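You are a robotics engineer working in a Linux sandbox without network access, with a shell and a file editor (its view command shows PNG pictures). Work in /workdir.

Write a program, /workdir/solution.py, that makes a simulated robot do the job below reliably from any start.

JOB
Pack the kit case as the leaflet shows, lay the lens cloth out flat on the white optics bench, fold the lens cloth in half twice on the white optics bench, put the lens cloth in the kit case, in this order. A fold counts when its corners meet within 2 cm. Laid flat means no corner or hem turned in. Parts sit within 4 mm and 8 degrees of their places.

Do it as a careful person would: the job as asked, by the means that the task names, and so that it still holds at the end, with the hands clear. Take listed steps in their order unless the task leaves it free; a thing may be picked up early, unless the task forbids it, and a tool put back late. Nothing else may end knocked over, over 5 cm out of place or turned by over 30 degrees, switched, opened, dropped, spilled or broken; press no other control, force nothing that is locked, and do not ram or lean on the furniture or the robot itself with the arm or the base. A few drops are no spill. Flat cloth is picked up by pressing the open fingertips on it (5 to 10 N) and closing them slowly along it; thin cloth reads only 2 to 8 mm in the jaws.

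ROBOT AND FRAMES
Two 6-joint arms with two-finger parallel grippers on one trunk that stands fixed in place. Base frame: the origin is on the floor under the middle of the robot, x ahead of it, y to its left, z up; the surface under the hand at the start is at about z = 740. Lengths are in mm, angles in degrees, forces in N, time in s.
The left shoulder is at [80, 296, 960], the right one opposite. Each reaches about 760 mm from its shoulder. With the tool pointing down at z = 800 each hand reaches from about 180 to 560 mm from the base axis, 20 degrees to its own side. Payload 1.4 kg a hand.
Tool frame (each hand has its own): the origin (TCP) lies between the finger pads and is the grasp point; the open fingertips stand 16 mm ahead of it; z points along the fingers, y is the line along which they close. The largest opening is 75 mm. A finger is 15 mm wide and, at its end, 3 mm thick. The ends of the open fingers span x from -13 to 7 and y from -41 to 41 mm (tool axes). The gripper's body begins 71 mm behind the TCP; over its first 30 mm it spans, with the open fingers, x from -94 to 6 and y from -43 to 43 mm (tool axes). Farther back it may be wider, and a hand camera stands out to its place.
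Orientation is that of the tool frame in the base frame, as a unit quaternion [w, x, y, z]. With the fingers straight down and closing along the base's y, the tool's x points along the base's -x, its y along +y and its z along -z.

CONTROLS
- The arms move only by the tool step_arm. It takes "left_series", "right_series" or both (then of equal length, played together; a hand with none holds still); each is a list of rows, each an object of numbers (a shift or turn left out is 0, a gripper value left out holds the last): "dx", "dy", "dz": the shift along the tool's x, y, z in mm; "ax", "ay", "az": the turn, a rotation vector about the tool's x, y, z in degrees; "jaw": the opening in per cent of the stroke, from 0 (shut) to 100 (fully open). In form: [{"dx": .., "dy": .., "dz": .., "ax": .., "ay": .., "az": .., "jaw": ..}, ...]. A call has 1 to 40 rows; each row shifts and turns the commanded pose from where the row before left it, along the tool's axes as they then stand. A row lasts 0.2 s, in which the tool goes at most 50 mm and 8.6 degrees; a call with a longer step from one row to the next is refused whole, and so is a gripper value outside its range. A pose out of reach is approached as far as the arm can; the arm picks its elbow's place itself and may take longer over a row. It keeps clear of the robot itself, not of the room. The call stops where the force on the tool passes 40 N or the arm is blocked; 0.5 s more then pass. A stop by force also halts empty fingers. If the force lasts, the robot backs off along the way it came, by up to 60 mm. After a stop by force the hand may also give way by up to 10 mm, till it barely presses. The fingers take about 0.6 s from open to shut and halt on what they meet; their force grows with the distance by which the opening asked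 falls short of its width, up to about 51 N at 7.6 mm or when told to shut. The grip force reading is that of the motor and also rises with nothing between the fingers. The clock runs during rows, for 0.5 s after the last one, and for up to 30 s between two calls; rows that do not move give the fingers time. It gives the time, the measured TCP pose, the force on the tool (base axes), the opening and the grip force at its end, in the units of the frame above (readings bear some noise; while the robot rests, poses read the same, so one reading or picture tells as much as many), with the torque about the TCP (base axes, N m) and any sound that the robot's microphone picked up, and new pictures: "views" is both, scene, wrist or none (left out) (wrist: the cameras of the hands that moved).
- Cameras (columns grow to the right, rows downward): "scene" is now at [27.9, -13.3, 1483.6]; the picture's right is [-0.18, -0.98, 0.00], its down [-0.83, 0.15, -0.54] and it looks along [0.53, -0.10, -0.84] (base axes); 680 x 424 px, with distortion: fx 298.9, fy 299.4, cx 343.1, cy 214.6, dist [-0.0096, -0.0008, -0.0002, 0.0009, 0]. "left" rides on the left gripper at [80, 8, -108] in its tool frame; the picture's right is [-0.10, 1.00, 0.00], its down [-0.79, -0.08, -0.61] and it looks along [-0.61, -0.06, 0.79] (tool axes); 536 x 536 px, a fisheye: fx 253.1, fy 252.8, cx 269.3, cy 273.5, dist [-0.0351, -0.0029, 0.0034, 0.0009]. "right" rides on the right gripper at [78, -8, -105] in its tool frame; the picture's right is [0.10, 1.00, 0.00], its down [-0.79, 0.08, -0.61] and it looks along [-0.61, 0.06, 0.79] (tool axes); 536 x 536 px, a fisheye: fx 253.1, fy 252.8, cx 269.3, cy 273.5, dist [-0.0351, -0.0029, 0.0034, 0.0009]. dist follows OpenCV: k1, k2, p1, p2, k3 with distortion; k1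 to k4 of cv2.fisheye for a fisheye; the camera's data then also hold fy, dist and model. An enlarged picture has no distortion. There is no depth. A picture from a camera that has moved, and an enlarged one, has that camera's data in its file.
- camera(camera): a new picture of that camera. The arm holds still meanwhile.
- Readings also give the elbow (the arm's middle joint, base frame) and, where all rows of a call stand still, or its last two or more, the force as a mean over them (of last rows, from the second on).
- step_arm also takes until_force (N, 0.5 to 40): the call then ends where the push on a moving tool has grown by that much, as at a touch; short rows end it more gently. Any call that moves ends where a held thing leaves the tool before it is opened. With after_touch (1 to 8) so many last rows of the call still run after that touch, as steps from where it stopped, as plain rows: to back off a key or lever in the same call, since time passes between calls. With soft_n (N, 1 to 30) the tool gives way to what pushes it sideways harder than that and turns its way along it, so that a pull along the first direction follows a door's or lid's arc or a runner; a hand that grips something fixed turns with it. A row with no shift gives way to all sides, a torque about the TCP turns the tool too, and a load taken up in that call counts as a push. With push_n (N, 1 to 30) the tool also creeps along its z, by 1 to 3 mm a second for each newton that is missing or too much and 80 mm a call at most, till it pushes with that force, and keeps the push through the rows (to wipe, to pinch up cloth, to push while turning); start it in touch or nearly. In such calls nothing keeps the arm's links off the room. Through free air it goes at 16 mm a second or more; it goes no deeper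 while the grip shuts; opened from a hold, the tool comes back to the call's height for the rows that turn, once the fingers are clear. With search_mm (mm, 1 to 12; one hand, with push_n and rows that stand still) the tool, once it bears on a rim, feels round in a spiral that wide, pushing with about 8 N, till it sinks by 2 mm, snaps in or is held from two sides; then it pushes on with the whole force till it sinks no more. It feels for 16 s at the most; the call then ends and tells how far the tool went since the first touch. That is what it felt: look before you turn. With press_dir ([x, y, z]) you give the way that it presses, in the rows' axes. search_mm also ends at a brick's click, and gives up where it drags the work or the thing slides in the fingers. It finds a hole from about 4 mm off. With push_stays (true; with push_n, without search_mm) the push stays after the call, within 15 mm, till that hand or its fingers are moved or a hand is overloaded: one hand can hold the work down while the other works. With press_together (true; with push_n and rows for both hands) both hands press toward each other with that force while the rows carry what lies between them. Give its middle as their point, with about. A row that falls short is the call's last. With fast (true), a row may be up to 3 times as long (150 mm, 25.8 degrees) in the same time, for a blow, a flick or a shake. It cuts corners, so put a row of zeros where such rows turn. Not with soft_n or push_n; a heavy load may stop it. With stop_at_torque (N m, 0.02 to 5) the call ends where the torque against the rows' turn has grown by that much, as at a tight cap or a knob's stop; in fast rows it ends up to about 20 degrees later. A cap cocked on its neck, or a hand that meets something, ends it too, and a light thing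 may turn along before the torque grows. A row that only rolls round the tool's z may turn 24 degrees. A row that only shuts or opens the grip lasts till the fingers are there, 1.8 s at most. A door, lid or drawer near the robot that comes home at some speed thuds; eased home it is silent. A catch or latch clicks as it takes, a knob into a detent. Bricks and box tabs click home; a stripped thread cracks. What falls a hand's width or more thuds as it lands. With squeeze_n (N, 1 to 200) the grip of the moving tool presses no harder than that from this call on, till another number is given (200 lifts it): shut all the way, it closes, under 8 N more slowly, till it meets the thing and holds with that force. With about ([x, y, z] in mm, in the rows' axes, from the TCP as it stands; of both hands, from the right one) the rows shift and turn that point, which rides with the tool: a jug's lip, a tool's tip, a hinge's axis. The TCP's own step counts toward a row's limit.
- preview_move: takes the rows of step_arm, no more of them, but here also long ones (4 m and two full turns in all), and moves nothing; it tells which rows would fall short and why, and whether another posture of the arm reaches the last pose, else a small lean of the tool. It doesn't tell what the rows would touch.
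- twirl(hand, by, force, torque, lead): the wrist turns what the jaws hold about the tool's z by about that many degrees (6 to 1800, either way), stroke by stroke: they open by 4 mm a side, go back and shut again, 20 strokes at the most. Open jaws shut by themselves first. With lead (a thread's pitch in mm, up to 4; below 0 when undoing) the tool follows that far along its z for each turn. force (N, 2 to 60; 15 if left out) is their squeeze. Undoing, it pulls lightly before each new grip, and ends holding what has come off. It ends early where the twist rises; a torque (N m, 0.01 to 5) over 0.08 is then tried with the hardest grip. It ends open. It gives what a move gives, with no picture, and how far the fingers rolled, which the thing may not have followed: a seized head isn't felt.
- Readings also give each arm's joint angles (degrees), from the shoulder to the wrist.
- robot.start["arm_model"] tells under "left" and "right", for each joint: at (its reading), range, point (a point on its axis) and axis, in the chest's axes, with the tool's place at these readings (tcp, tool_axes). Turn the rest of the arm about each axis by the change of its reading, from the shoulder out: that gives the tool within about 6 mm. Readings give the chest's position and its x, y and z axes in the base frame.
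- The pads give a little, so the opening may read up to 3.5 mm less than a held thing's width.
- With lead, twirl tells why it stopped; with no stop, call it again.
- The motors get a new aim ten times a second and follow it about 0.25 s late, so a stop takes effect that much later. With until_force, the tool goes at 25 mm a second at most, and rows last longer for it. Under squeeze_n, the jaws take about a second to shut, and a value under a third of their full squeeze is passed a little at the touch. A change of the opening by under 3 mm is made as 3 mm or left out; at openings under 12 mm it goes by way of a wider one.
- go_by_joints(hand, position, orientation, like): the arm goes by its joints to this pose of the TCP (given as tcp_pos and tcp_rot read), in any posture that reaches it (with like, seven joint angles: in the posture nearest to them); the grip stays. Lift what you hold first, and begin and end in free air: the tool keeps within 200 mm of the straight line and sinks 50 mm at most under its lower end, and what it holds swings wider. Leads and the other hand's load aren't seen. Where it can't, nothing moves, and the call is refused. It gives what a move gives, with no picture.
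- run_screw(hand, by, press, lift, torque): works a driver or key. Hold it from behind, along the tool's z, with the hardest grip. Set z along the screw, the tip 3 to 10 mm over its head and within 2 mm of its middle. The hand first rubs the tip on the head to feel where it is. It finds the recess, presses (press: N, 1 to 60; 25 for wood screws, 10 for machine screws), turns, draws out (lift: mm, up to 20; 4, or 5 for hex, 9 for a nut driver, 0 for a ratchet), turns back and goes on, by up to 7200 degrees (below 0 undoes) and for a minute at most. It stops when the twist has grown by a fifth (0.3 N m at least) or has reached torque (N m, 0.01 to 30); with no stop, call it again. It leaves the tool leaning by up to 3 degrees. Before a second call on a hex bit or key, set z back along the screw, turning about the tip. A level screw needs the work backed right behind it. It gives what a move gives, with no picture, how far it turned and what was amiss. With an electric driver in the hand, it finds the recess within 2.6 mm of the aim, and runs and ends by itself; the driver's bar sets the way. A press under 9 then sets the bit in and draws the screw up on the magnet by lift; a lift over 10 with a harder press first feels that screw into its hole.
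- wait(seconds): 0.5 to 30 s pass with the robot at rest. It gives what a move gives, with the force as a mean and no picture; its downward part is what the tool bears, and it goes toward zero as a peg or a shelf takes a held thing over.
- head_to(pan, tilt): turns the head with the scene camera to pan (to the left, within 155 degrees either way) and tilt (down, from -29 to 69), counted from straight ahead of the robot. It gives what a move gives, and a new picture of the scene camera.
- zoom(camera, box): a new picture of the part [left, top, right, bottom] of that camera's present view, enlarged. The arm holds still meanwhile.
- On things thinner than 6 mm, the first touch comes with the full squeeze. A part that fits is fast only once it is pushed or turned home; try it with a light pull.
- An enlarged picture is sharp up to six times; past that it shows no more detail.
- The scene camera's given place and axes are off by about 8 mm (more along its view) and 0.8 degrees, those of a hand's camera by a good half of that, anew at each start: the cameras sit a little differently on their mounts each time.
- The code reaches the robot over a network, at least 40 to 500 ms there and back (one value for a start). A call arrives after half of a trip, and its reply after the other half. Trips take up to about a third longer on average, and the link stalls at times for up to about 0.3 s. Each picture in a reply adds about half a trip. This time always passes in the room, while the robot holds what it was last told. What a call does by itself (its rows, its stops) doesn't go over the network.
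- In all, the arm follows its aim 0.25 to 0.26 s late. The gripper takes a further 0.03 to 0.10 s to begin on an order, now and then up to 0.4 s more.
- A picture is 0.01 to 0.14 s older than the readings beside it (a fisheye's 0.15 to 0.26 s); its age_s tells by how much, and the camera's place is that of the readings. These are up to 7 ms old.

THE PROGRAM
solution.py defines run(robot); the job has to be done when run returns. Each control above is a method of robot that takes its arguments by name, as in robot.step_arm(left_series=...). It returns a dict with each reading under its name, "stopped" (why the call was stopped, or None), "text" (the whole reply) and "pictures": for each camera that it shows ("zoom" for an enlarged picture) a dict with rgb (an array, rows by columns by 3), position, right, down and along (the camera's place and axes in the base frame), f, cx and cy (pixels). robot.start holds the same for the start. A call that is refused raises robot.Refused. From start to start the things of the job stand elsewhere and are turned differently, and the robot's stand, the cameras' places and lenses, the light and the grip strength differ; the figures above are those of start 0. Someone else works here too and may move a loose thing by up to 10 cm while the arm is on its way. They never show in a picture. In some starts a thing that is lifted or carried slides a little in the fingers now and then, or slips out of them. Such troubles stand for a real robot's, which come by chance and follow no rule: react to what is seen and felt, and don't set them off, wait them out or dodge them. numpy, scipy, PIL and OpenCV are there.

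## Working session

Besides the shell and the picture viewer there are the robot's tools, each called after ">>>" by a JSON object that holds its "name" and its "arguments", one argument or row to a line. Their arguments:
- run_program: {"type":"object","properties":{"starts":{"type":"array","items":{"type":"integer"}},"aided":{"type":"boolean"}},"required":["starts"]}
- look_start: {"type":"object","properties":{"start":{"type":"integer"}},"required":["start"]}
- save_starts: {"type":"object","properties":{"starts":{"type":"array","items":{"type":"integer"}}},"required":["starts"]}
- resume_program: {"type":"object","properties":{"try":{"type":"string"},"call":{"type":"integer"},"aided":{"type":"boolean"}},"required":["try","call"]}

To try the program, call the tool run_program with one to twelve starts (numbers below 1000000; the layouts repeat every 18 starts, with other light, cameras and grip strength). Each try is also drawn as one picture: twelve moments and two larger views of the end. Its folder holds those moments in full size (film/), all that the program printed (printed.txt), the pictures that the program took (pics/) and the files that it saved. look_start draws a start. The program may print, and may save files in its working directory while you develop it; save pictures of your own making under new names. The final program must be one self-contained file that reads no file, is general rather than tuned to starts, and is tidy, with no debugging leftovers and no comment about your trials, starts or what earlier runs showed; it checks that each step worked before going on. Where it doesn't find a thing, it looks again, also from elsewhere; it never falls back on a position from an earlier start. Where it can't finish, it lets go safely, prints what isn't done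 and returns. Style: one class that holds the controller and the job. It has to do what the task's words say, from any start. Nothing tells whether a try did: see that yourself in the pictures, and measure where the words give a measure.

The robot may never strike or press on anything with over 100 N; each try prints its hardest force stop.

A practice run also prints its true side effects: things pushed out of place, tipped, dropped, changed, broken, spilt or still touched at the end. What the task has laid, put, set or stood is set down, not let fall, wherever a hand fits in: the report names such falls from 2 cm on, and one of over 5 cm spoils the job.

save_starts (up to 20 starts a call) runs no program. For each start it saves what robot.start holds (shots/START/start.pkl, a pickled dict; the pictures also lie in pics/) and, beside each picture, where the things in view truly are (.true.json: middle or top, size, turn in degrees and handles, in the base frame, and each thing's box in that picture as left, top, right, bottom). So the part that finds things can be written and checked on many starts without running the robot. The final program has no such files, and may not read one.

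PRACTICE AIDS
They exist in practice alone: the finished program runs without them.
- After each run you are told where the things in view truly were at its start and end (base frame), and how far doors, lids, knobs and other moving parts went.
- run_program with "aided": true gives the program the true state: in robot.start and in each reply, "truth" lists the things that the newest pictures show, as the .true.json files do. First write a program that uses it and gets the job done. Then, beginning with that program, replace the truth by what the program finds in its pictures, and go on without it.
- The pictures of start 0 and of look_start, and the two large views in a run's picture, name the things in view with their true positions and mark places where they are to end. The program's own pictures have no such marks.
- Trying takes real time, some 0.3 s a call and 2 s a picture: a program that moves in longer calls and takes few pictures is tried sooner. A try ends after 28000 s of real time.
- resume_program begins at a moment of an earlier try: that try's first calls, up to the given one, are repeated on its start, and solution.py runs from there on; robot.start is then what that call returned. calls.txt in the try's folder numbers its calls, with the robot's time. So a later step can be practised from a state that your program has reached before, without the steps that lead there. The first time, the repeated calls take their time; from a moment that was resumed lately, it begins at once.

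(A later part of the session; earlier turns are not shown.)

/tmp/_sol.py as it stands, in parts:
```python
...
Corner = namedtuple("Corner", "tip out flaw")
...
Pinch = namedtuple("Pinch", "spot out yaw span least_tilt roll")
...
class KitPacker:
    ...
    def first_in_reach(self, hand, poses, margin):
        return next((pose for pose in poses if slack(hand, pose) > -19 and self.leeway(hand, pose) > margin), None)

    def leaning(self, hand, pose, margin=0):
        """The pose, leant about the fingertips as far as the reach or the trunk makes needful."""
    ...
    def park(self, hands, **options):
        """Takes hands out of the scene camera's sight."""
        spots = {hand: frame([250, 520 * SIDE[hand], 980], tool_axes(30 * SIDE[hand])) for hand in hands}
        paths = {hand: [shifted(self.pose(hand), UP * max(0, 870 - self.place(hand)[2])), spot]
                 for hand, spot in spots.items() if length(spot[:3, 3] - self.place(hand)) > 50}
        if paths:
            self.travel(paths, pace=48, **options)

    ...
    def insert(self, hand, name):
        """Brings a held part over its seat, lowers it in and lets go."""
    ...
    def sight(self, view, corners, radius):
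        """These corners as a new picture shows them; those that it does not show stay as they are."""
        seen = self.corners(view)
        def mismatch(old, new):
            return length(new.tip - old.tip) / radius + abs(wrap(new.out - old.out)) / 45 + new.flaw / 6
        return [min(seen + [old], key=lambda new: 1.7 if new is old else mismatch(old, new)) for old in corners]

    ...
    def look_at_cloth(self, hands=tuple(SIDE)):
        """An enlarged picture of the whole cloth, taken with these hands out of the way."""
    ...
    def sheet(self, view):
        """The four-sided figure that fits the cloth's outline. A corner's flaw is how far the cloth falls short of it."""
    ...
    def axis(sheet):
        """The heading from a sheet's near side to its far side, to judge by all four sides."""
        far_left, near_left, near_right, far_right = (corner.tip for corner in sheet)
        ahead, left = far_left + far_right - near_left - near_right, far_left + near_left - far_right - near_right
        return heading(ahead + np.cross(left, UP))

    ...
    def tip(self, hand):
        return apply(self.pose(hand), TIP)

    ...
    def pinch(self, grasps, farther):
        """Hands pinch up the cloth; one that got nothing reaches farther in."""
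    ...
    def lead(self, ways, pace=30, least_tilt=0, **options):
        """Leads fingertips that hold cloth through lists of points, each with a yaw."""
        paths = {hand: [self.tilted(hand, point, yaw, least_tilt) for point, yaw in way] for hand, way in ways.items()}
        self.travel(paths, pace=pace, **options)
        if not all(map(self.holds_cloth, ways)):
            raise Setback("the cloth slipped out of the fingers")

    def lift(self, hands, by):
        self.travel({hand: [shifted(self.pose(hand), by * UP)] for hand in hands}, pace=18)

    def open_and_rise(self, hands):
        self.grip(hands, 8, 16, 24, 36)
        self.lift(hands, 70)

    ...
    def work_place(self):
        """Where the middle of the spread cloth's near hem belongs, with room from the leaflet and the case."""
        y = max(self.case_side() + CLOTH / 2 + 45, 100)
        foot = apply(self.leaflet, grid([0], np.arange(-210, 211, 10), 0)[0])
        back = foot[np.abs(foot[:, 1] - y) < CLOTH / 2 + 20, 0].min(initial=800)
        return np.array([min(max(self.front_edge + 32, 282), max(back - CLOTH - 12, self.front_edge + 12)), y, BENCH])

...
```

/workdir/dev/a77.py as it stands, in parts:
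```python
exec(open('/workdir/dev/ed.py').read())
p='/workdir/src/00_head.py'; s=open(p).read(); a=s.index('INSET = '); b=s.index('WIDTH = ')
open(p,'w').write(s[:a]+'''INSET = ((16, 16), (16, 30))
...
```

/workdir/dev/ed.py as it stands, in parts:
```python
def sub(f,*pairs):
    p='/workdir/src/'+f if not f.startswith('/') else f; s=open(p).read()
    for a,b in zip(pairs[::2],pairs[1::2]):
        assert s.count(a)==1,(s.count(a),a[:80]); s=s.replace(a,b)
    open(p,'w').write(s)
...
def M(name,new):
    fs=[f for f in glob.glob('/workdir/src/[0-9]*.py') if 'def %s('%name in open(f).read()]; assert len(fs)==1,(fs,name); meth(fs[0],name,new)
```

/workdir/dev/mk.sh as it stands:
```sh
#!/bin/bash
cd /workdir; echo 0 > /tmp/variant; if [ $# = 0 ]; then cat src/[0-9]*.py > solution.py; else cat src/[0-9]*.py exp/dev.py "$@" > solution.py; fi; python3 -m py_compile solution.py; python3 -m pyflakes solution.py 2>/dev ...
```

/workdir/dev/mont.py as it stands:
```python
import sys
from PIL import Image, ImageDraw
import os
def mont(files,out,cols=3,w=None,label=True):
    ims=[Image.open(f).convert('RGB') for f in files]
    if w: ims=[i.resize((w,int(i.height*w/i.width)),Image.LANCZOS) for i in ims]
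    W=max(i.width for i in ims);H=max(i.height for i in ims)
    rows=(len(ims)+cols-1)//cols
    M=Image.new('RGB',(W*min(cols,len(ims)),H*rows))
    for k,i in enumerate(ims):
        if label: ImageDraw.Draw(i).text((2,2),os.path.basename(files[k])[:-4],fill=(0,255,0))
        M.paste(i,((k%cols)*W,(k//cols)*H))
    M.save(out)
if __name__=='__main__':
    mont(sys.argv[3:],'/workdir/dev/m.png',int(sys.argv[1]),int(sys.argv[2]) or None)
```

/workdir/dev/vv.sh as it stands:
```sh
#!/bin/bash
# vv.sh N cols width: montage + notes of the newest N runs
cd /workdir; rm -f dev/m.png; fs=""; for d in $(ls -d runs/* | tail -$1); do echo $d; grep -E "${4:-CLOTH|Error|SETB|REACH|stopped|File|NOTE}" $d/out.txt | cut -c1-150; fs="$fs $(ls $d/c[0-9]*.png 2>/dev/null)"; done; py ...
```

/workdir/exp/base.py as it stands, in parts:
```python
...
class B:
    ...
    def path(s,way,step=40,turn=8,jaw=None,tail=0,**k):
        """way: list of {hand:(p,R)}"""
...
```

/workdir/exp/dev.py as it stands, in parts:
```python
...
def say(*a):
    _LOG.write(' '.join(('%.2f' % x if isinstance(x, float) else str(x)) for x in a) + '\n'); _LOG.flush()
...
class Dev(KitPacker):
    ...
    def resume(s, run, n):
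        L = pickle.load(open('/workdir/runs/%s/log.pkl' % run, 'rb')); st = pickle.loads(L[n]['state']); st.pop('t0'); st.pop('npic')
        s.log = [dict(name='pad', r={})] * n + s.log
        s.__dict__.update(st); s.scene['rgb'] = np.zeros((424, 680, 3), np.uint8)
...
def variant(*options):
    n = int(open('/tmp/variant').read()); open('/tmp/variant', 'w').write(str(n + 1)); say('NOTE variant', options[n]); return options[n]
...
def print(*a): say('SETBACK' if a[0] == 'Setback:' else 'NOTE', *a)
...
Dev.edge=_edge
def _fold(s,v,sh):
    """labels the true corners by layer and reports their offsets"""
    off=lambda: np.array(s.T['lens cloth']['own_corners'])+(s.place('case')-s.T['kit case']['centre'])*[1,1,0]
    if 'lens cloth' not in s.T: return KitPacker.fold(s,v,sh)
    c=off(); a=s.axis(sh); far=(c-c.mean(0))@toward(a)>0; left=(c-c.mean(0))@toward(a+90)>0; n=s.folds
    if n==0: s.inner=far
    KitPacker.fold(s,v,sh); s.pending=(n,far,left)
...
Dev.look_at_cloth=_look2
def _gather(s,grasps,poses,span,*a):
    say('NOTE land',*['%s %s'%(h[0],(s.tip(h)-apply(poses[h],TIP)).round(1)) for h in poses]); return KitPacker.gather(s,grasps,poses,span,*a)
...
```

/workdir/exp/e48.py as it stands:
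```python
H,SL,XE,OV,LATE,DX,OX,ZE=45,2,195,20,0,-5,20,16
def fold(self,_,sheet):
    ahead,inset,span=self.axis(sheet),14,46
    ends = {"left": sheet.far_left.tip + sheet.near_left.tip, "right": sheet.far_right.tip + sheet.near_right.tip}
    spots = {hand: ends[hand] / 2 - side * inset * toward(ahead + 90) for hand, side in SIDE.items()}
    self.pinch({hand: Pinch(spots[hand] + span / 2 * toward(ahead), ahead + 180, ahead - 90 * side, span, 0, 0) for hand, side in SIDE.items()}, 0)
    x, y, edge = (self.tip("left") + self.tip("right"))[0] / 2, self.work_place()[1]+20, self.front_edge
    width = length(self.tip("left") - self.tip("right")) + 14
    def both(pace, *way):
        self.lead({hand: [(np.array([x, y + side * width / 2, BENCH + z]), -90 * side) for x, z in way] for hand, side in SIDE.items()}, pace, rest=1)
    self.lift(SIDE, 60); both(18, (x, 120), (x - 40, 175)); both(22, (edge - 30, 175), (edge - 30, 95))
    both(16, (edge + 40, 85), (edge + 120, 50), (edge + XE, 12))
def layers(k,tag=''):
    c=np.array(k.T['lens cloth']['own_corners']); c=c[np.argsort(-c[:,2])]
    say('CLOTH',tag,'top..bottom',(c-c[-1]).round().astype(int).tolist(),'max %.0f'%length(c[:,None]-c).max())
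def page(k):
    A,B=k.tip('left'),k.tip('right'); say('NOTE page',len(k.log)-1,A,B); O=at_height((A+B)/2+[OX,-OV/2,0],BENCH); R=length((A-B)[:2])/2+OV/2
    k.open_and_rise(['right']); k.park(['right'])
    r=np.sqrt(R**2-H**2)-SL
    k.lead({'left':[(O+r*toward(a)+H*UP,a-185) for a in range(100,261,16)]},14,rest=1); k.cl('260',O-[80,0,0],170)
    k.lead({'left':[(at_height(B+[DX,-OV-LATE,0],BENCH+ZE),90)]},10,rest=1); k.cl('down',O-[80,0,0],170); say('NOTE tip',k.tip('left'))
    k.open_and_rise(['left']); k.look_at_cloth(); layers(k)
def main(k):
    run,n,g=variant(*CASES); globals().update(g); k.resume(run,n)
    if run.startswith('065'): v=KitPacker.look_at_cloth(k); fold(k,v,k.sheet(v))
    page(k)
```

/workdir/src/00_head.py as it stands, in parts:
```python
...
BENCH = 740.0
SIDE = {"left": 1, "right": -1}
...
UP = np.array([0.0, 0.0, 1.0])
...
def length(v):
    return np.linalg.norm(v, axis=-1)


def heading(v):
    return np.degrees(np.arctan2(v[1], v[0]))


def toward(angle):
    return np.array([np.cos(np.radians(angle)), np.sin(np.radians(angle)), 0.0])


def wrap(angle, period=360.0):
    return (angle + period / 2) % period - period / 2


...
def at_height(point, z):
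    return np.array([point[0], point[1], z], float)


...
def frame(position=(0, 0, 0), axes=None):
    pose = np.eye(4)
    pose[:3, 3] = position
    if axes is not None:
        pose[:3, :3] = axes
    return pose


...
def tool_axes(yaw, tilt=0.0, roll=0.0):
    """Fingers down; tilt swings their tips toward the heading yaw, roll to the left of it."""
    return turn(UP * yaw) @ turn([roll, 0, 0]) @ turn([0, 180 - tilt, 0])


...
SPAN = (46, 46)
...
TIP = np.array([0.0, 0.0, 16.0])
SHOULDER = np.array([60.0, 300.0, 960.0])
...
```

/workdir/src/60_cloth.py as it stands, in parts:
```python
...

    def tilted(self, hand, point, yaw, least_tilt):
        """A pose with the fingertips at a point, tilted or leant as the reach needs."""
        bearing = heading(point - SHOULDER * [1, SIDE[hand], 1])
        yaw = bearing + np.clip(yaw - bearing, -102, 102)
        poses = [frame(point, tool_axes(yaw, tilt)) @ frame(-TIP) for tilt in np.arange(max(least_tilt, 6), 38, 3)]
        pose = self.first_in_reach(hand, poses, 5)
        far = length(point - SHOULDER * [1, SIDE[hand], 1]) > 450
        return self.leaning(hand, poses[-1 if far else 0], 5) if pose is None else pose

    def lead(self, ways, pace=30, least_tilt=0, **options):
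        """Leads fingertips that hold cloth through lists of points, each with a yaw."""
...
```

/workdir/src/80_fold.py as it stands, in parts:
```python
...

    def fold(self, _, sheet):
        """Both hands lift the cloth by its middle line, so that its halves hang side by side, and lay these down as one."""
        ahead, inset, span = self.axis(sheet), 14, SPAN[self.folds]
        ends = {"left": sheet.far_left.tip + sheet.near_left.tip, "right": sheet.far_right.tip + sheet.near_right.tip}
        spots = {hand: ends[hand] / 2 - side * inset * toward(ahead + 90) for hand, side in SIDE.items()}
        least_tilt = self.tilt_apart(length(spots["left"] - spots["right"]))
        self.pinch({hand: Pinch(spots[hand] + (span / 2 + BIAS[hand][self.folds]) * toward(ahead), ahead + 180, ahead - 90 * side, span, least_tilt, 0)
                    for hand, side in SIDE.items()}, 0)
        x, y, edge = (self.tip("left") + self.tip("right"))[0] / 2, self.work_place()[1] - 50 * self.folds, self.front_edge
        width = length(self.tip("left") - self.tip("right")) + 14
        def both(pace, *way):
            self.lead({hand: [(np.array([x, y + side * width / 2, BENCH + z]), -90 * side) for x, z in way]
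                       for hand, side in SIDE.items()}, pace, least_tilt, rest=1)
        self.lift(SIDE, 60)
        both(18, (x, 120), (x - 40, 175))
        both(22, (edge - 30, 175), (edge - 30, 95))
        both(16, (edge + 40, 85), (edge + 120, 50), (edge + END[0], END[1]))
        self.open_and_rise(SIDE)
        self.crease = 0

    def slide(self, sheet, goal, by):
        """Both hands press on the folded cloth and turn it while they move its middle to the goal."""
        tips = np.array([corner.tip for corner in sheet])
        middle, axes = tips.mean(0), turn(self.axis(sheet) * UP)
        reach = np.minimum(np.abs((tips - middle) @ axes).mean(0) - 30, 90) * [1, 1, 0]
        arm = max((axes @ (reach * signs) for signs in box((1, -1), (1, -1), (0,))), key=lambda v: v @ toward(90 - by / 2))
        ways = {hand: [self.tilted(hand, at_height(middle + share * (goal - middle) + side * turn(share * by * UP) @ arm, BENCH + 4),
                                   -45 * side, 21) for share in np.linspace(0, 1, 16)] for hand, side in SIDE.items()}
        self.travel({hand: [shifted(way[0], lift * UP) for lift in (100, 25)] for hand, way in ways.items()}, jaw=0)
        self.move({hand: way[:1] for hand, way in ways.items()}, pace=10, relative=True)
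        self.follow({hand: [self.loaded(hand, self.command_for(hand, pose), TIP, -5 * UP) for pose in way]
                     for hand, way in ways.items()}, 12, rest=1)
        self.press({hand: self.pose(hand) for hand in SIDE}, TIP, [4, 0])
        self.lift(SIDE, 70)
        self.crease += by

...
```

>>> {"name": "resume_program", "arguments": {
  "try": "113_start2",
  "call": 144,
  "aided": true
}}

```text
start 2: the program ran to its end; ended at 396 s after 12 calls; force stops 0; side effects: none; picture: runs/114_start2/film.png
truly, at the start (base frame, mm): vision camera middle [576.0, -184.0, 765.0], turned -124.0 degrees; camera lens middle [466.0, -75.0, 765.0], turned 121.0 degrees; dust cap middle [387.0, -229.0, 748.0], turned 40.0 degrees; lens cap middle [566.0, -73.0, 748.0], turned -89.0 degrees; lens cloth middle [431.0, 240.0, 763.0], its own corners [[408.0, 292.0, 741.0], [462.0, 242.0, 741.0], [488.0, 109.0, 741.0], [409.0, 245.0, 786.0]], 20% lying open; white optics bench top [555.0, -80.0, 740.0], turned -90.0 degrees; kit case top [410.0, -405.0, 744.0], turned -90.0 degrees; kit case middle [448.0, -405.0, 757.0], turned -90.0 degrees
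truly, at the end (base frame, mm): vision camera middle [556.0, -351.0, 769.0], turned -180.0 degrees; camera lens middle [556.0, -458.0, 769.0], turned 76.0 degrees; dust cap middle [556.0, -351.0, 798.0], turned 26.0 degrees; lens cap middle [556.0, -458.0, 796.0], turned -134.0 degrees; lens cloth middle [403.0, 28.0, 745.0], its own corners [[335.0, -43.0, 743.0], [321.0, -20.0, 750.0], [326.0, -35.0, 743.0], [334.0, -42.0, 744.0]], 27% lying open; white optics bench top [555.0, -80.0, 740.0], turned -90.0 degrees; kit case top [410.0, -405.0, 744.0], turned -90.0 degrees; kit case middle [448.0, -405.0, 757.0], turned -90.0 degrees; small carriage middle [395.0, 860.0, 767.0], turned -98.0 degrees
```

>>> {"name": "resume_program", "arguments": {
  "try": "113_start2",
  "call": 144,
  "aided": true
}}

```text
start 2: the program ran to its end; ended at 396 s after 12 calls; force stops 0; side effects: none; picture: runs/115_start2/film.png
truly, at the start (base frame, mm): vision camera middle [576.0, -184.0, 765.0], turned -124.0 degrees; camera lens middle [466.0, -75.0, 765.0], turned 121.0 degrees; dust cap middle [387.0, -229.0, 748.0], turned 40.0 degrees; lens cap middle [566.0, -73.0, 748.0], turned -89.0 degrees; lens cloth middle [431.0, 240.0, 763.0], its own corners [[408.0, 292.0, 741.0], [462.0, 242.0, 741.0], [488.0, 109.0, 741.0], [409.0, 245.0, 786.0]], 20% lying open; white optics bench top [555.0, -80.0, 740.0], turned -90.0 degrees; kit case top [410.0, -405.0, 744.0], turned -90.0 degrees; kit case middle [448.0, -405.0, 757.0], turned -90.0 degrees
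truly, at the end (base frame, mm): vision camera middle [556.0, -351.0, 769.0], turned -180.0 degrees; camera lens middle [556.0, -458.0, 769.0], turned 76.0 degrees; dust cap middle [556.0, -351.0, 798.0], turned 26.0 degrees; lens cap middle [556.0, -458.0, 796.0], turned -134.0 degrees; lens cloth middle [400.0, 28.0, 745.0], its own corners [[312.0, -31.0, 745.0], [319.0, -4.0, 753.0], [322.0, -20.0, 747.0], [311.0, -28.0, 749.0]], 27% lying open; white optics bench top [555.0, -80.0, 740.0], turned -90.0 degrees; kit case top [410.0, -405.0, 744.0], turned -90.0 degrees; kit case middle [448.0, -405.0, 757.0], turned -90.0 degrees
```

```bash
cd /workdir; dev/vv.sh 2 3 500
```

```text
runs/114_start2
NOTE variant ('113_start2', 144, {})
NOTE page 144 [447.6 256.8 752.7] [449.9 -13.7 755.1]
CLOTH 149 260 [[347, -37, 743], [334, -14, 750], [339, -29, 743], [348, -37, 745]] 0.26 802.00 sides [27. 17. 12.  2.] 
CLOTH 151 down [[345, -37, 743], [331, -13, 750], [336, -28, 743], [344, -36, 744]] 0.26 775.00 sides [29. 17. 11.  2.] 
NOTE tip [445.  -32.  756.9]
CLOTH 156 open 0.27 sides [28 17 11  2] z [ 3 10  3  4] seen [151 148 162 150] 5 [2 2 8 4] x 330..495
CLOTH  top..bottom [[-5, 15, 7], [8, -7, 1], [9, -8, 0], [0, 0, 0]] max 28
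runs/115_start2
NOTE variant ('113_start2', 144, {'OV': 0, 'LATE': 20})
NOTE page 144 [447.6 256.8 752.7] [449.9 -13.7 755.1]
CLOTH 149 260 [[334, -29, 745], [336, 0, 753], [343, -16, 747], [333, -26, 749]] 0.26 802.00 sides [30. 18. 14.  5.] 
CLOTH 151 down [[322, -25, 745], [329, 3, 753], [332, -14, 747], [321, -22, 749]] 0.26 774.00 sides [30. 18. 14.  5.] 
NOTE tip [446.1 -32.4 756.4]
CLOTH 156 open 0.27 sides [29 17 14  5] z [ 5 13  7  9] seen [149 153 154 155] 3 [1 4 2 7] x 320..505
CLOTH  top..bottom [[7, 27, 8], [-1, 3, 4], [10, 11, 2], [0, 0, 0]] max 29
```

View /workdir/dev/m.png

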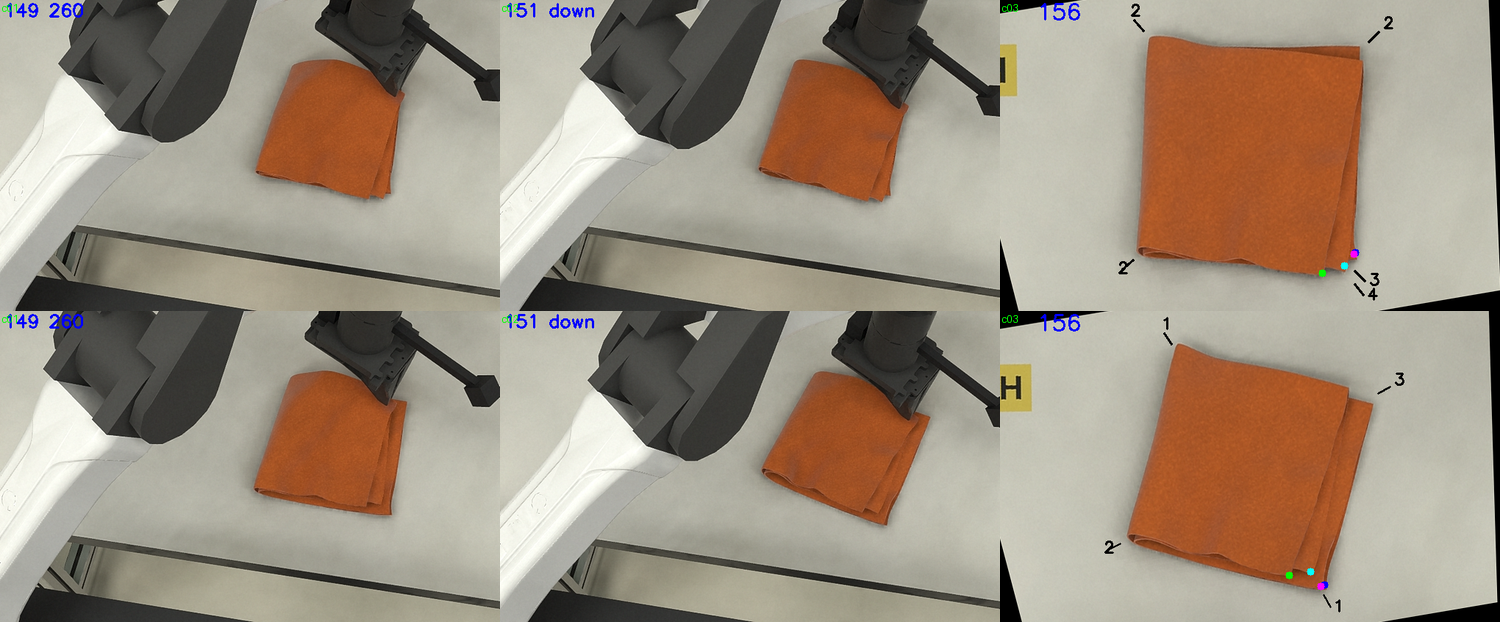

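```bash
cd /workdir; python3 - <<'E'
s=open('exp/e48.py').read()
a=s.index("    k.lead({'left':[(O+r*toward(a)"); b=s.index("    k.open_and_rise(['left'])")
s=s[:a]+'''    def rel(tag):
        c=k.cl(tag,O-[80,0,0],170); say('NOTE',tag,c[0,:2].round(),'outer',(c[1]-c[0]).round(),'inner',(c[2]-c[0]).round())
    for angs in STAGES:
        k.lead({'left':[(O+r*toward(a)+H*UP,a-185) for a in angs]},14,rest=1); rel('%d'%angs[-1])
    k.lead({'left':[(O+(R-4)*toward(AE)+ZE*UP,90)]},10,rest=1); rel('down')
'''+s[b:]
s=s.replace("def fold(","STAGES,AE=((100,120,140,160,180),(200,220),(235,245),(258,),(270,),(282,)),275\ndef fold(",1)
open('exp/e48.py','w').write(s)
E
cat > exp/c.py <<'E'
CASES=[('113_start2',144,dict(OV=20,OX=10)),('113_start2',144,dict(OV=20,OX=10,H=80,AE=270,STAGES=((100,120,140,160,180),(200,220),(235,),(247,),(258,),(270,))))]
E
dev/mk.sh exp/e48.py exp/c.py
```

```text
(no output)
```

>>> {"name": "resume_program", "arguments": {
  "try": "113_start2",
  "call": 144,
  "aided": true
}}

```text
start 2: the program ran to its end; ended at 408 s after 22 calls; force stops 0; side effects: none; picture: runs/116_start2/film.png
truly, at the start (base frame, mm): vision camera middle [576.0, -184.0, 765.0], turned -124.0 degrees; camera lens middle [466.0, -75.0, 765.0], turned 121.0 degrees; dust cap middle [387.0, -229.0, 748.0], turned 40.0 degrees; lens cap middle [566.0, -73.0, 748.0], turned -89.0 degrees; lens cloth middle [431.0, 240.0, 763.0], its own corners [[408.0, 292.0, 741.0], [462.0, 242.0, 741.0], [488.0, 109.0, 741.0], [409.0, 245.0, 786.0]], 20% lying open; white optics bench top [555.0, -80.0, 740.0], turned -90.0 degrees; kit case top [410.0, -405.0, 744.0], turned -90.0 degrees; kit case middle [448.0, -405.0, 757.0], turned -90.0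 degrees
truly, at the end (base frame, mm): vision camera middle [556.0, -351.0, 769.0], turned -180.0 degrees; camera lens middle [556.0, -458.0, 769.0], turned 76.0 degrees; dust cap middle [556.0, -351.0, 798.0], turned 26.0 degrees; lens cap middle [556.0, -458.0, 796.0], turned -134.0 degrees; lens cloth middle [414.0, 16.0, 744.0], its own corners [[328.0, -40.0, 745.0], [384.0, -78.0, 747.0], [397.0, -89.0, 741.0], [327.0, -39.0, 748.0]], 31% lying open; white optics bench top [555.0, -80.0, 740.0], turned -90.0 degrees; kit case top [410.0, -405.0, 744.0], turned -90.0 degrees; kit case middle [448.0, -405.0, 757.0], turned -90.0 degrees
```

>>> {"name": "resume_program", "arguments": {
  "try": "113_start2",
  "call": 144,
  "aided": true
}}

```text
start 2: the program ran to its end; ended at 409 s after 22 calls; force stops 0; side effects: none; picture: runs/117_start2/film.png
truly, at the start (base frame, mm): vision camera middle [576.0, -184.0, 765.0], turned -124.0 degrees; camera lens middle [466.0, -75.0, 765.0], turned 121.0 degrees; dust cap middle [387.0, -229.0, 748.0], turned 40.0 degrees; lens cap middle [566.0, -73.0, 748.0], turned -89.0 degrees; lens cloth middle [431.0, 240.0, 763.0], its own corners [[408.0, 292.0, 741.0], [462.0, 242.0, 741.0], [488.0, 109.0, 741.0], [409.0, 245.0, 786.0]], 20% lying open; white optics bench top [555.0, -80.0, 740.0], turned -90.0 degrees; kit case top [410.0, -405.0, 744.0], turned -90.0 degrees; kit case middle [448.0, -405.0, 757.0], turned -90.0 degrees
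truly, at the end (base frame, mm): vision camera middle [556.0, -351.0, 769.0], turned -180.0 degrees; camera lens middle [556.0, -458.0, 769.0], turned 76.0 degrees; dust cap middle [556.0, -351.0, 798.0], turned 26.0 degrees; lens cap middle [556.0, -458.0, 796.0], turned -134.0 degrees; lens cloth middle [409.0, 21.0, 745.0], its own corners [[317.0, -32.0, 745.0], [369.0, -65.0, 745.0], [388.0, -80.0, 741.0], [316.0, -28.0, 750.0]], 31% lying open; white optics bench top [555.0, -80.0, 740.0], turned -90.0 degrees; kit case top [410.0, -405.0, 744.0], turned -90.0 degrees; kit case middle [448.0, -405.0, 757.0], turned -90.0 degrees
```

```bash
cd /workdir; dev/vv.sh 2 4 400 "NOTE|top|Error|SETB|REACH|File"
```

```text
runs/116_start2
NOTE variant ('113_start2', 144, {'OV': 20, 'OX': 10})
NOTE page 144 [447.6 256.8 752.7] [449.9 -13.7 755.1]
NOTE 180 [333. -29.] outer [-31. 258.  10.] inner [-39. 250.  -2.]
NOTE 220 [333. -29.] outer [-63. 133.   1.] inner [-67. 115.  -4.]
NOTE 245 [334. -29.] outer [-45.  54.   1.] inner [-42.  36.  -4.]
NOTE 258 [339. -33.] outer [-21.  24.   4.] inner [-16.   9.  -3.]
NOTE 270 [339. -33.] outer [ 31. -25.   4.] inner [ 43. -38.  -3.]
NOTE 282 [339. -33.] outer [ 57. -36.   2.] inner [ 70. -46.  -4.]
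NOTE down [339. -33.] outer [ 55. -37.   3.] inner [ 68. -48.  -4.]
CLOTH  top..bottom [[-70, 50, 7], [-13, 11, 6], [-69, 49, 4], [0, 0, 0]] max 86
runs/117_start2
NOTE variant ('113_start2', 144, {'OV': 20, 'OX': 10, 'H': 80, 'AE': 270, 'STAGES': ((100, 120, 140, 160, 180), (200, 220), (235,), (247,), (258,), (2
NOTE page 144 [447.6 256.8 752.7] [449.9 -13.7 755.1]
NOTE 180 [333. -29.] outer [-42. 219.  -1.] inner [-26. 215.  -4.]
NOTE 220 [333. -29.] outer [-45. 107.  -4.] inner [-32. 109.  -4.]
NOTE 235 [333. -29.] outer [-32.  70.  -4.] inner [-19.  74.  -4.]
NOTE 247 [333. -29.] outer [-18.  39.   3.] inner [-4. 47. -1.]
NOTE 258 [333. -29.] outer [13. 13.  2.] inner [23. 22. -1.]
NOTE 270 [333. -29.] outer [ 56. -27.  -3.] inner [ 80. -39.  -4.]
NOTE down [327. -26.] outer [ 52. -33.   0.] inner [ 71. -48.  -4.]
CLOTH  top..bottom [[-72, 52, 9], [-71, 48, 4], [-19, 15, 4], [0, 0, 0]] max 89
```

View /workdir/dev/m.png

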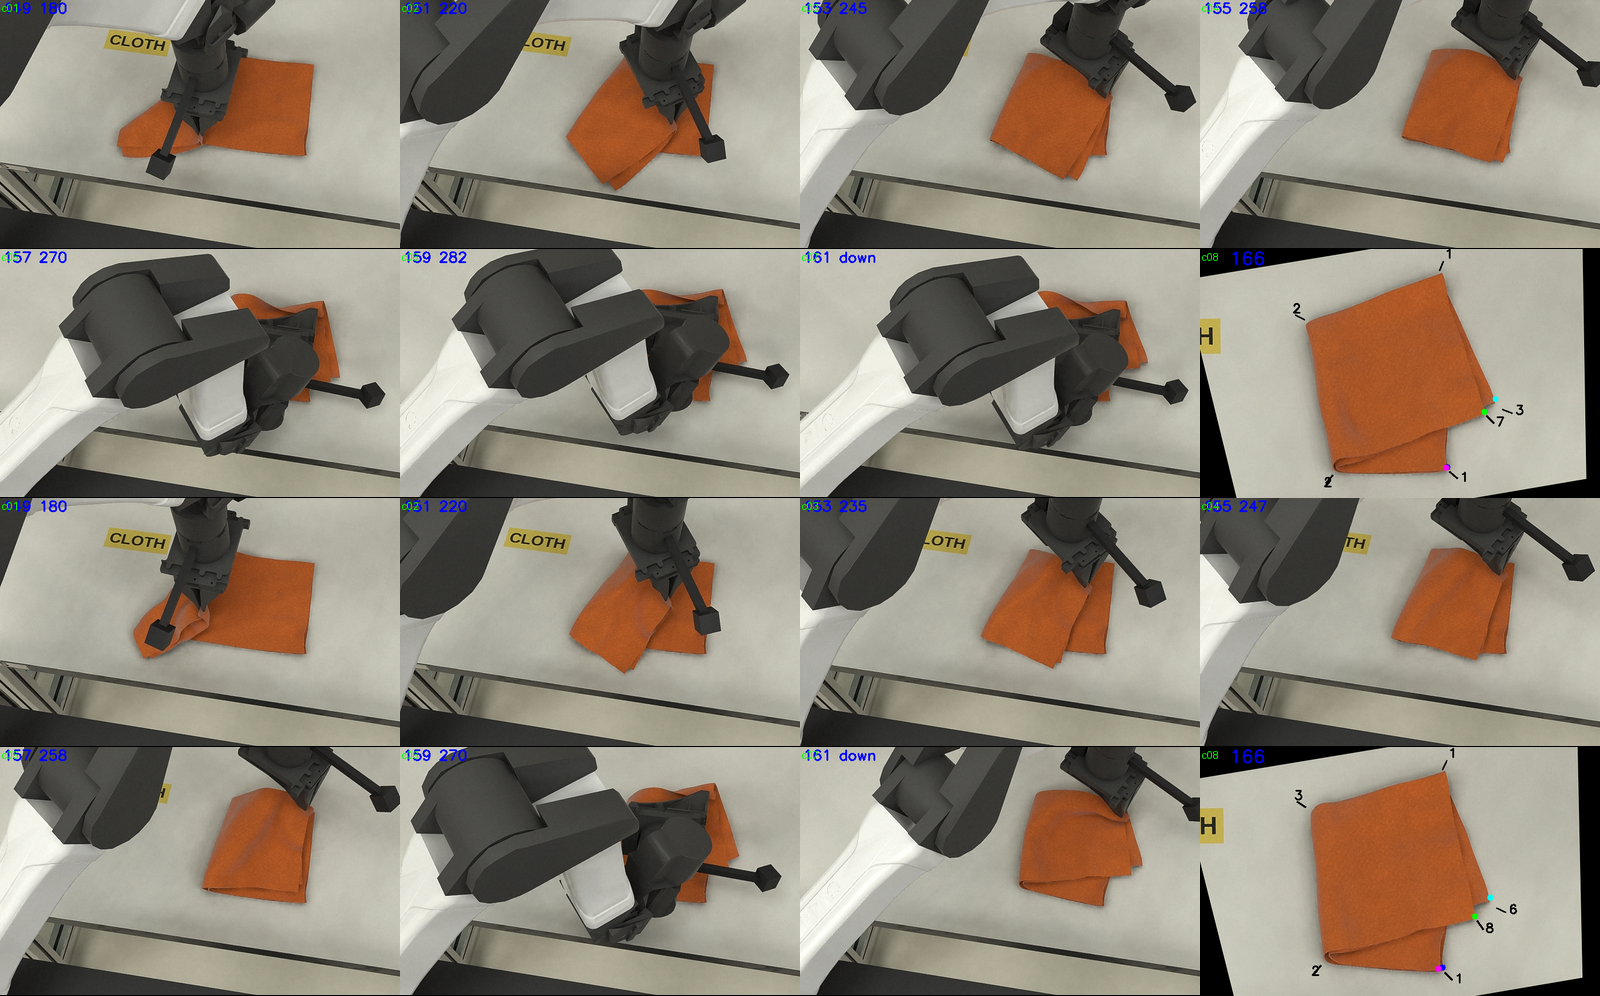

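```bash
cd /workdir; sed -n 1,50p src/20_motion.py; sed -n 100,142p src/20_motion.py; cat dev/ed.py
```

```text
    # ------------------------------------------------------------------ motion

    def command_for(self, hand, target):
        """The pose to ask of an arm so that its tool truly gets to the target."""
        pose = target
        for _ in range(4):
            posture = joints(hand, pose)
            pose = chain(hand, posture)[0] @ inverse(self.true_pose(hand, posture, self.mean)) @ target
        return pose

    def leeway(self, hand, target):
        return slack(hand, self.command_for(hand, target))

    def first_in_reach(self, hand, poses, margin):
        return next((pose for pose in poses if slack(hand, pose) > -19 and self.leeway(hand, pose) > margin), None)

    def leaning(self, hand, pose, margin=0):
        """The pose, leant about the fingertips as far as the reach or the trunk makes needful."""
        tip = apply(pose, TIP)
        way = tip - SHOULDER * [1, SIDE[hand], 1]
        across = toward(90 if tip[0] < 260 and length(way[:2]) < 420 else heading(way) - 90)
        leant = (frame(tip, turn(lean * across) @ pose[:3, :3]) @ frame(-TIP) for lean in range(0, 91, 3))
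        reached = self.first_in_reach(hand, leant, margin)
        return pose if reached is None else reached

    def clearance(self, points, ignore=()):
        """The least distance from these points to the leaflet and to the things on the bench."""
        sheet = self.leaflet @ frame(axes=turn([0, np.degrees(np.arcsin(LEAFLET_SLOPE[0])), 0]))
        gaps = [outside_box(apply(inverse(sheet), points), (-4, -216, -100), (200, 216, 304))]
        for name in set(self.things) - set(ignore):
            local = apply(inverse(self.pose(name)), points)
            if name == "case":
                hollow = outside_box(local - TRAY, (-103, -103, -200), (103, 103, 900))
                gaps.append(np.maximum(outside_box(local, *SHAPES[name][0][[0, -1]]), -hollow))
            else:
                gaps.append(outside_box(np.c_[length(local[:, :2]), local[:, 2]], (-19, -9), (19, HEIGHT[name])))
        return np.min(gaps)

    def over_tray(self, points, margin=0):
        return np.abs(apply(inverse(self.pose("case")), points) - TRAY)[..., :2].max() < 107 + margin

    def ground(self, point):
        """The place under a point on the bench or on the tray's floor."""
        return at_height(point, BENCH + TRAY[2] * self.over_tray(point))

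    def hand_points(self, hand, opening):
        """Points all over a hand, in its tool frame."""
        fingers = [(FINGER_END + [0, opening / 2, 0]) * [1, side, 1] for side in (1, -1)]
        return np.concatenate([filled(piece) for piece in fingers + self.hand_bulk(hand, opening)])
        return reply

    def go(self, hand, *poses, **options):
        return self.move({hand: poses}, **options)

    def travel(self, paths, **options):
        """A move that ends in free air, where the readings tell what the arms have been commanded."""
        reply = self.move(paths, **options)
        if reply["stopped"]:
            raise Setback("the move was stopped: " + reply["stopped"])
        for hand in paths:
            if not self.aim_known[hand]:
                self.aim[hand], self.aim_known[hand] = self.read_pose(hand), True
        return reply

    def loaded(self, hand, command, point, force):
        """The command under which the soft arm stays in a pose while it exerts a force at a point of its tool."""
        posture = joints(hand, command)
        _, pivots, axes = chain(hand, posture)
        return chain(hand, posture + np.cross(axes, apply(command, point) - pivots) @ force / STIFFNESS)[0]

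    def press(self, poses, point, forces, **options):
        """Hands press straight down with one force after the other; point is where, in the tool frame."""
        steps = {hand: [self.loaded(hand, self.command_for(hand, pose), point, -force * UP) for force in forces]
                 for hand, pose in poses.items()}
        return self.follow(steps, 10, **options)

    def grip(self, hands, *openings, **options):
        rows = [{"jaw": opening / 0.75} for opening in openings]
        return self.call("step_arm", **{hand + "_series": rows for hand in hands}, **options)

    def rise(self, hands, height, **options):
        """Lifts hands straight up, to this height of the TCP at the least."""
        return self.travel({hand: [shifted(self.pose(hand), UP * max(0, height - self.place(hand)[2]))]
                            for hand in hands}, **options)

    def park(self, hands, **options):
        """Takes hands out of the scene camera's sight."""
        spots = {hand: frame([250, 520 * SIDE[hand], 980], tool_axes(30 * SIDE[hand])) for hand in hands}
        paths = {hand: [shifted(self.pose(hand), UP * max(0, 870 - self.place(hand)[2])), spot]
                 for hand, spot in spots.items() if length(spot[:3, 3] - self.place(hand)) > 50}
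        if paths:
            self.travel(paths, pace=48, **options)
def sub(f,*pairs):
    p='/workdir/src/'+f if not f.startswith('/') else f; s=open(p).read()
    for a,b in zip(pairs[::2],pairs[1::2]):
        assert s.count(a)==1,(s.count(a),a[:80]); s=s.replace(a,b)
    open(p,'w').write(s)
def meth(f,name,new):
    """replace a whole def (method or function) by new text"""
    import re
    p='/workdir/src/'+f if not f.startswith('/') else f; s=open(p).read()
    m=re.search(r'^( *)(@staticmethod\n *)?def %s\('%name,s,re.M); ind=m.group(1)
    e=re.compile(r'\n\n+(?= {0,%d}\S)'%len(ind)).search(s,m.end())
    end=e.start() if e else len(s.rstrip('\n'))
    s=s[:m.start()]+new.strip('\n')+s[end:] if new.strip() else s[:m.start()]+s[e.end() if e else len(s):]
    open(p,'w').write(s)
import glob
def S(*pairs):
    """replace unique text in whichever src file has it"""
    for a,b in zip(pairs[::2],pairs[1::2]):
        fs=[f for f in glob.glob('/workdir/src/[0-9]*.py') if a in open(f).read()]; assert len(fs)==1,(fs,a[:80]); sub(fs[0],a,b)
def M(name,new):
    fs=[f for f in glob.glob('/workdir/src/[0-9]*.py') if 'def %s('%name in open(f).read()]; assert len(fs)==1,(fs,name); meth(fs[0],name,new)
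```

```bash
cd /workdir
python3 - <<'E'
import sys; sys.path.insert(0,'dev')
from ed import *
M('tilted','''
    def tilted(self, hand, point, yaw, least_tilt):
        """A pose with the fingertips at a point, tilted or leant as the reach needs."""
        way = point - SHOULDER * [1, SIDE[hand], 1]
        aside = np.clip(yaw - heading(way), -102, 102)
        tilts = np.arange(max(least_tilt, 6), max(least_tilt + 1, np.clip(90 - abs(aside), 7, 38)), 3)
        poses = [frame(point, tool_axes(heading(way) + aside, tilt)) @ frame(-TIP) for tilt in tilts]
        pose = self.first_in_reach(hand, poses, 5)
        return self.leaning(hand, poses[-1 if length(way) > 450 else 0], 5) if pose is None else pose
''')
M('fold','''
    def fold(self, _, sheet):
        """Both hands lift the cloth by its middle line, so that its halves hang side by side, and lay these down as one."""
        ahead, inset, span = self.axis(sheet), 14, 46
        ends = {"left": sheet.far_left.tip + sheet.near_left.tip, "right": sheet.far_right.tip + sheet.near_right.tip}
        spots = {hand: ends[hand] / 2 - side * inset * toward(ahead + 90) for hand, side in SIDE.items()}
        self.pinch({hand: Pinch(spots[hand] + span / 2 * toward(ahead), ahead + 180, ahead - 90 * side, span, 0, 0)
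                    for hand, side in SIDE.items()}, 0)
        x, y, edge = (self.tip("left") + self.tip("right"))[0] / 2, self.work_place()[1] + 40, self.front_edge
        width = length(self.tip("left") - self.tip("right")) + 14
        def both(pace, *way):
            self.lead({hand: [(np.array([x, y + side * width / 2, BENCH + z]), -90 * side) for x, z in way]
                       for hand, side in SIDE.items()}, pace, rest=1)
        self.lift(SIDE, 60)
        both(18, (x, 120), (x - 40, 175))
        both(22, (edge - 30, 175), (edge - 30, 95))
        both(16, (edge + 40, 85), (edge + 120, 50), (max(edge + 185, 440), 12))
        self.turn_over()

    def turn_over(self):
        """The left hand leads its end of the crease round to the other end, so that its half rolls over like a page."""
        start, end = self.tip("left"), self.tip("right")
        pivot, radius = at_height((start + end) / 2 + [10, -10, 0], BENCH), length(start - end) / 2 + 8
        def swing(*way):
            self.lead({"left": [(pivot + np.sqrt(radius ** 2 - z ** 2) * toward(angle) + z * UP, angle - 185) for angle, z in way]},
                      pace=14, rest=1)
        self.open_and_rise(["right"])
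        self.park(["right"])
        swing(*[(angle, SWING) for angle in range(101, 246, 16)])
        expected = [Corner(pivot + 195 * toward(angle), out, 0) for angle, out in ((212, 205), (228, 225))]
        upper, lower = self.sight(self.look_at_cloth([]), expected, 30)
        angle = 247 + np.clip(wrap(heading(lower.tip - pivot) - heading(upper.tip - pivot)), 5, 28)
        swing((angle, SWING), (angle, 22))
        self.open_and_rise(["left"])
''')
import re
p='src/00_head.py'; s=open(p).read(); print(re.findall(r'^.*SPAN.*$',s,re.M)); s=re.sub(r'^(SPAN.*)$',r'\1\nSWING = 45',s,flags=re.M); open(p,'w').write(s)
p='exp/dev.py'; s=open(p).read()
a=s.index('def _fold(s,v,sh):'); b=s.index('def _gather(')
s=s[:a]+'''def layers(k,tag=''):
    c=np.array(k.T['lens cloth']['own_corners']); c=c[getattr(k,'order',np.argsort(-c[:,2]))]
    say('FOLD',len(k.log)-1,tag,'top..bottom',(c-c[-1])[:3].round().astype(int).tolist(),'max %.0f'%length(c[:,None]-c).max())
def _turn(s):
    if 'lens cloth' in s.T:
        c=np.array(s.T['lens cloth']['own_corners']); far,left=((c-c.mean(0))[:,:2]>0).T
        s.order=[np.flatnonzero(m)[0] for m in (far&left,~far&left,~far&~left,far&~left)]
    say('NOTE turn',len(s.log)-1); KitPacker.turn_over(s)
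Dev.turn_over=_turn
def _look2(s,*a,_f=Dev.look_at_cloth):
    v=_f(s,*a)
    if hasattr(s,'order') and 'lens cloth' in s.T: layers(s)
    return v
Dev.look_at_cloth=_look2
def _sight(s,v,cs,r):
    o=KitPacker.sight(s,v,cs,r); say('NOTE sight',*['MISS' if a is b else '%s %.0f f%.0f'%((a.tip-b.tip)[:2].round(),wrap(a.out-b.out),a.flaw) for a,b in zip(o,cs)]); return o
Dev.sight=_sight
'''+s[b:]
open(p,'w').write(s)
E
cat > exp/e49.py <<'E'
def main(k):
    run,n,g=variant(*CASES); globals().update(g); k.resume(run,n)
    if run.startswith('065'): v=KitPacker.look_at_cloth(k); k.fold(v,k.sheet(v))
    else: k.turn_over()
    k.look_at_cloth()
E
cat > exp/c.py <<'E'
CASES=[('113_start2',144,{}),('113_start2',144,dict(SWING=65)),('065_start12',161,{}),('065_start0',234,{})]
E
dev/mk.sh exp/e49.py exp/c.py
```

```text
['SPAN = (46, 46)']
```

>>> {"name": "resume_program", "arguments": {
  "try": "113_start2",
  "call": 144,
  "aided": true
}}

```text
start 2: the program ran to its end; ended at 397 s after 12 calls; force stops 0; side effects: none; picture: runs/118_start2/film.png
truly, at the start (base frame, mm): vision camera middle [576.0, -184.0, 765.0], turned -124.0 degrees; camera lens middle [466.0, -75.0, 765.0], turned 121.0 degrees; dust cap middle [387.0, -229.0, 748.0], turned 40.0 degrees; lens cap middle [566.0, -73.0, 748.0], turned -89.0 degrees; lens cloth middle [431.0, 240.0, 763.0], its own corners [[408.0, 292.0, 741.0], [462.0, 242.0, 741.0], [488.0, 109.0, 741.0], [409.0, 245.0, 786.0]], 20% lying open; white optics bench top [555.0, -80.0, 740.0], turned -90.0 degrees; kit case top [410.0, -405.0, 744.0], turned -90.0 degrees; kit case middle [448.0, -405.0, 757.0], turned -90.0 degrees
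truly, at the end (base frame, mm): vision camera middle [556.0, -351.0, 769.0], turned -180.0 degrees; camera lens middle [556.0, -458.0, 769.0], turned 76.0 degrees; dust cap middle [556.0, -351.0, 798.0], turned 26.0 degrees; lens cap middle [556.0, -458.0, 796.0], turned -134.0 degrees; lens cloth middle [400.0, 30.0, 745.0], its own corners [[337.0, -44.0, 744.0], [316.0, -19.0, 749.0], [321.0, -34.0, 742.0], [336.0, -42.0, 744.0]], 28% lying open; white optics bench top [555.0, -80.0, 740.0], turned -90.0 degrees; kit case top [410.0, -405.0, 744.0], turned -90.0 degrees; kit case middle [448.0, -405.0, 757.0], turned -90.0 degrees
```

>>> {"name": "resume_program", "arguments": {
  "try": "113_start2",
  "call": 144,
  "aided": true
}}

```text
start 2: the program ran to its end; ended at 397 s after 12 calls; force stops 0; side effects: none; picture: runs/119_start2/film.png
truly, at the start (base frame, mm): vision camera middle [576.0, -184.0, 765.0], turned -124.0 degrees; camera lens middle [466.0, -75.0, 765.0], turned 121.0 degrees; dust cap middle [387.0, -229.0, 748.0], turned 40.0 degrees; lens cap middle [566.0, -73.0, 748.0], turned -89.0 degrees; lens cloth middle [431.0, 240.0, 763.0], its own corners [[408.0, 292.0, 741.0], [462.0, 242.0, 741.0], [488.0, 109.0, 741.0], [409.0, 245.0, 786.0]], 20% lying open; white optics bench top [555.0, -80.0, 740.0], turned -90.0 degrees; kit case top [410.0, -405.0, 744.0], turned -90.0 degrees; kit case middle [448.0, -405.0, 757.0], turned -90.0 degrees
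truly, at the end (base frame, mm): vision camera middle [556.0, -351.0, 769.0], turned -180.0 degrees; camera lens middle [556.0, -458.0, 769.0], turned 76.0 degrees; dust cap middle [556.0, -351.0, 798.0], turned 26.0 degrees; lens cap middle [556.0, -458.0, 796.0], turned -134.0 degrees; lens cloth middle [399.0, 33.0, 745.0], its own corners [[323.0, -36.0, 745.0], [336.0, -31.0, 752.0], [346.0, -45.0, 745.0], [321.0, -34.0, 746.0]], 27% lying open; white optics bench top [555.0, -80.0, 740.0], turned -90.0 degrees; kit case top [410.0, -405.0, 744.0], turned -90.0 degrees; kit case middle [448.0, -405.0, 757.0], turned -90.0 degrees
```

>>> {"name": "resume_program", "arguments": {
  "try": "065_start12",
  "call": 161,
  "aided": true
}}

```text
start 12: the program ran to its end; ended at 368 s after 13 calls; force stops 0; side effects: lens cloth is still touched; picture: runs/120_start12/film.png
truly, at the start (base frame, mm): vision camera middle [489.0, -26.0, 765.0], turned -128.0 degrees; camera lens middle [555.0, -95.0, 765.0], turned 78.0 degrees; dust cap middle [390.0, -163.0, 748.0], turned 20.0 degrees; lens cap middle [545.0, -181.0, 748.0], turned -34.0 degrees; lens cloth middle [534.0, 214.0, 762.0], its own corners [[513.0, 278.0, 741.0], [562.0, 211.0, 741.0], [588.0, 81.0, 741.0], [501.0, 222.0, 774.0]], 21% lying open; white optics bench top [605.0, -30.0, 740.0], turned -90.0 degrees; kit case top [460.0, -355.0, 744.0], turned -90.0 degrees; kit case middle [498.0, -355.0, 757.0], turned -90.0 degrees
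truly, at the end (base frame, mm): vision camera middle [606.0, -301.0, 769.0], turned 180.0 degrees; camera lens middle [608.0, -409.0, 769.0], turned 51.0 degrees; dust cap middle [606.0, -301.0, 799.0], turned 7.0 degrees; lens cap middle [608.0, -409.0, 797.0], turned -62.0 degrees; lens cloth middle [434.0, 136.0, 746.0], its own corners [[373.0, -17.0, 741.0], [369.0, -10.0, 742.0], [365.0, 284.0, 741.0], [366.0, 278.0, 741.0]], 44% lying open; white optics bench top [605.0, -30.0, 740.0], turned -90.0 degrees; kit case top [460.0, -355.0, 744.0], turned -90.0 degrees; leaflet middle [795.0, -65.0, 873.0], turned -90.0 degrees; kit case middle [498.0, -355.0, 757.0], turned -90.0 degrees
```

>>> {"name": "resume_program", "arguments": {
  "try": "065_start0",
  "call": 234,
  "aided": true
}}

```text
start 0: the program ran to its end; ended at 588 s after 23 calls; force stops 0; side effects: none; picture: runs/121_start0/film.png
truly, at the start (base frame, mm): vision camera middle [560.0, 79.0, 765.0], turned -160.0 degrees; camera lens middle [351.0, 141.0, 765.0], turned 131.0 degrees; dust cap middle [464.0, 131.0, 748.0], turned 33.0 degrees; lens cap middle [443.0, -41.0, 748.0], turned -111.0 degrees; lens cloth middle [498.0, 399.0, 759.0], its own corners [[455.0, 454.0, 741.0], [518.0, 403.0, 741.0], [588.0, 308.0, 741.0], [580.0, 405.0, 742.0]], 20% lying open; white optics bench top [555.0, 120.0, 740.0], turned -90.0 degrees; kit case top [410.0, -205.0, 744.0], turned -90.0 degrees; kit case middle [448.0, -205.0, 757.0], turned -90.0 degrees; leaflet middle [717.0, 151.0, 873.0], turned -95.0 degrees
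truly, at the end (base frame, mm): vision camera middle [556.0, -152.0, 769.0], turned 179.0 degrees; camera lens middle [558.0, -259.0, 769.0], turned 71.0 degrees; dust cap middle [556.0, -152.0, 798.0], turned 3.0 degrees; lens cap middle [558.0, -259.0, 796.0], turned -171.0 degrees; lens cloth middle [397.0, 62.0, 746.0], its own corners [[334.0, -12.0, 764.0], [328.0, -2.0, 741.0], [326.0, 3.0, 742.0], [348.0, -8.0, 752.0]], 26% lying open; white optics bench top [555.0, 120.0, 740.0], turned -90.0 degrees; kit case top [410.0, -205.0, 744.0], turned -90.0 degrees
```

```bash
cd /workdir; dev/vv.sh 4 4 400 "NOTE (sight|turn)|FOLD|Error|SETB|REACH|File"
```

```text
runs/118_start2
NOTE turn 144
FOLD 150  top..bottom [[-43, 51, 1], [-40, 33, -4], [-3, 3, 4]] max 67
NOTE sight [-4. -4.] 11 f5 [4. 4.] 13 f3
FOLD 156  top..bottom [[-21, 25, 5], [-16, 10, -2], [-1, 2, 0]] max 33
runs/119_start2
NOTE turn 144
FOLD 150  top..bottom [[-31, 47, 0], [-23, 31, -4], [-2, 3, 5]] max 56
NOTE sight [4. 3.] -9 f6 [3. 4.] 8 f1
FOLD 156  top..bottom [[13, 5, 7], [23, -9, 0], [-2, 2, 1]] max 27
runs/120_start12
  File "solution.py", line 1709, in run
  File "solution.py", line 1832, in main
  File "solution.py", line 1532, in fold
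  File "solution.py", line 1816, in _turn
IndexError: index 0 is out of bounds for axis 0 with size 0
runs/121_start0
NOTE turn 245
FOLD 251  top..bottom [[-27, 38, 8], [-47, 40, 14], [-3, 6, 1]] max 63
NOTE sight [-3. 21.] -12 f3 [ 5. 13.] 4 f3
FOLD 257  top..bottom [[20, -6, 11], [6, -10, 23], [-2, 5, 1]] max 28
```

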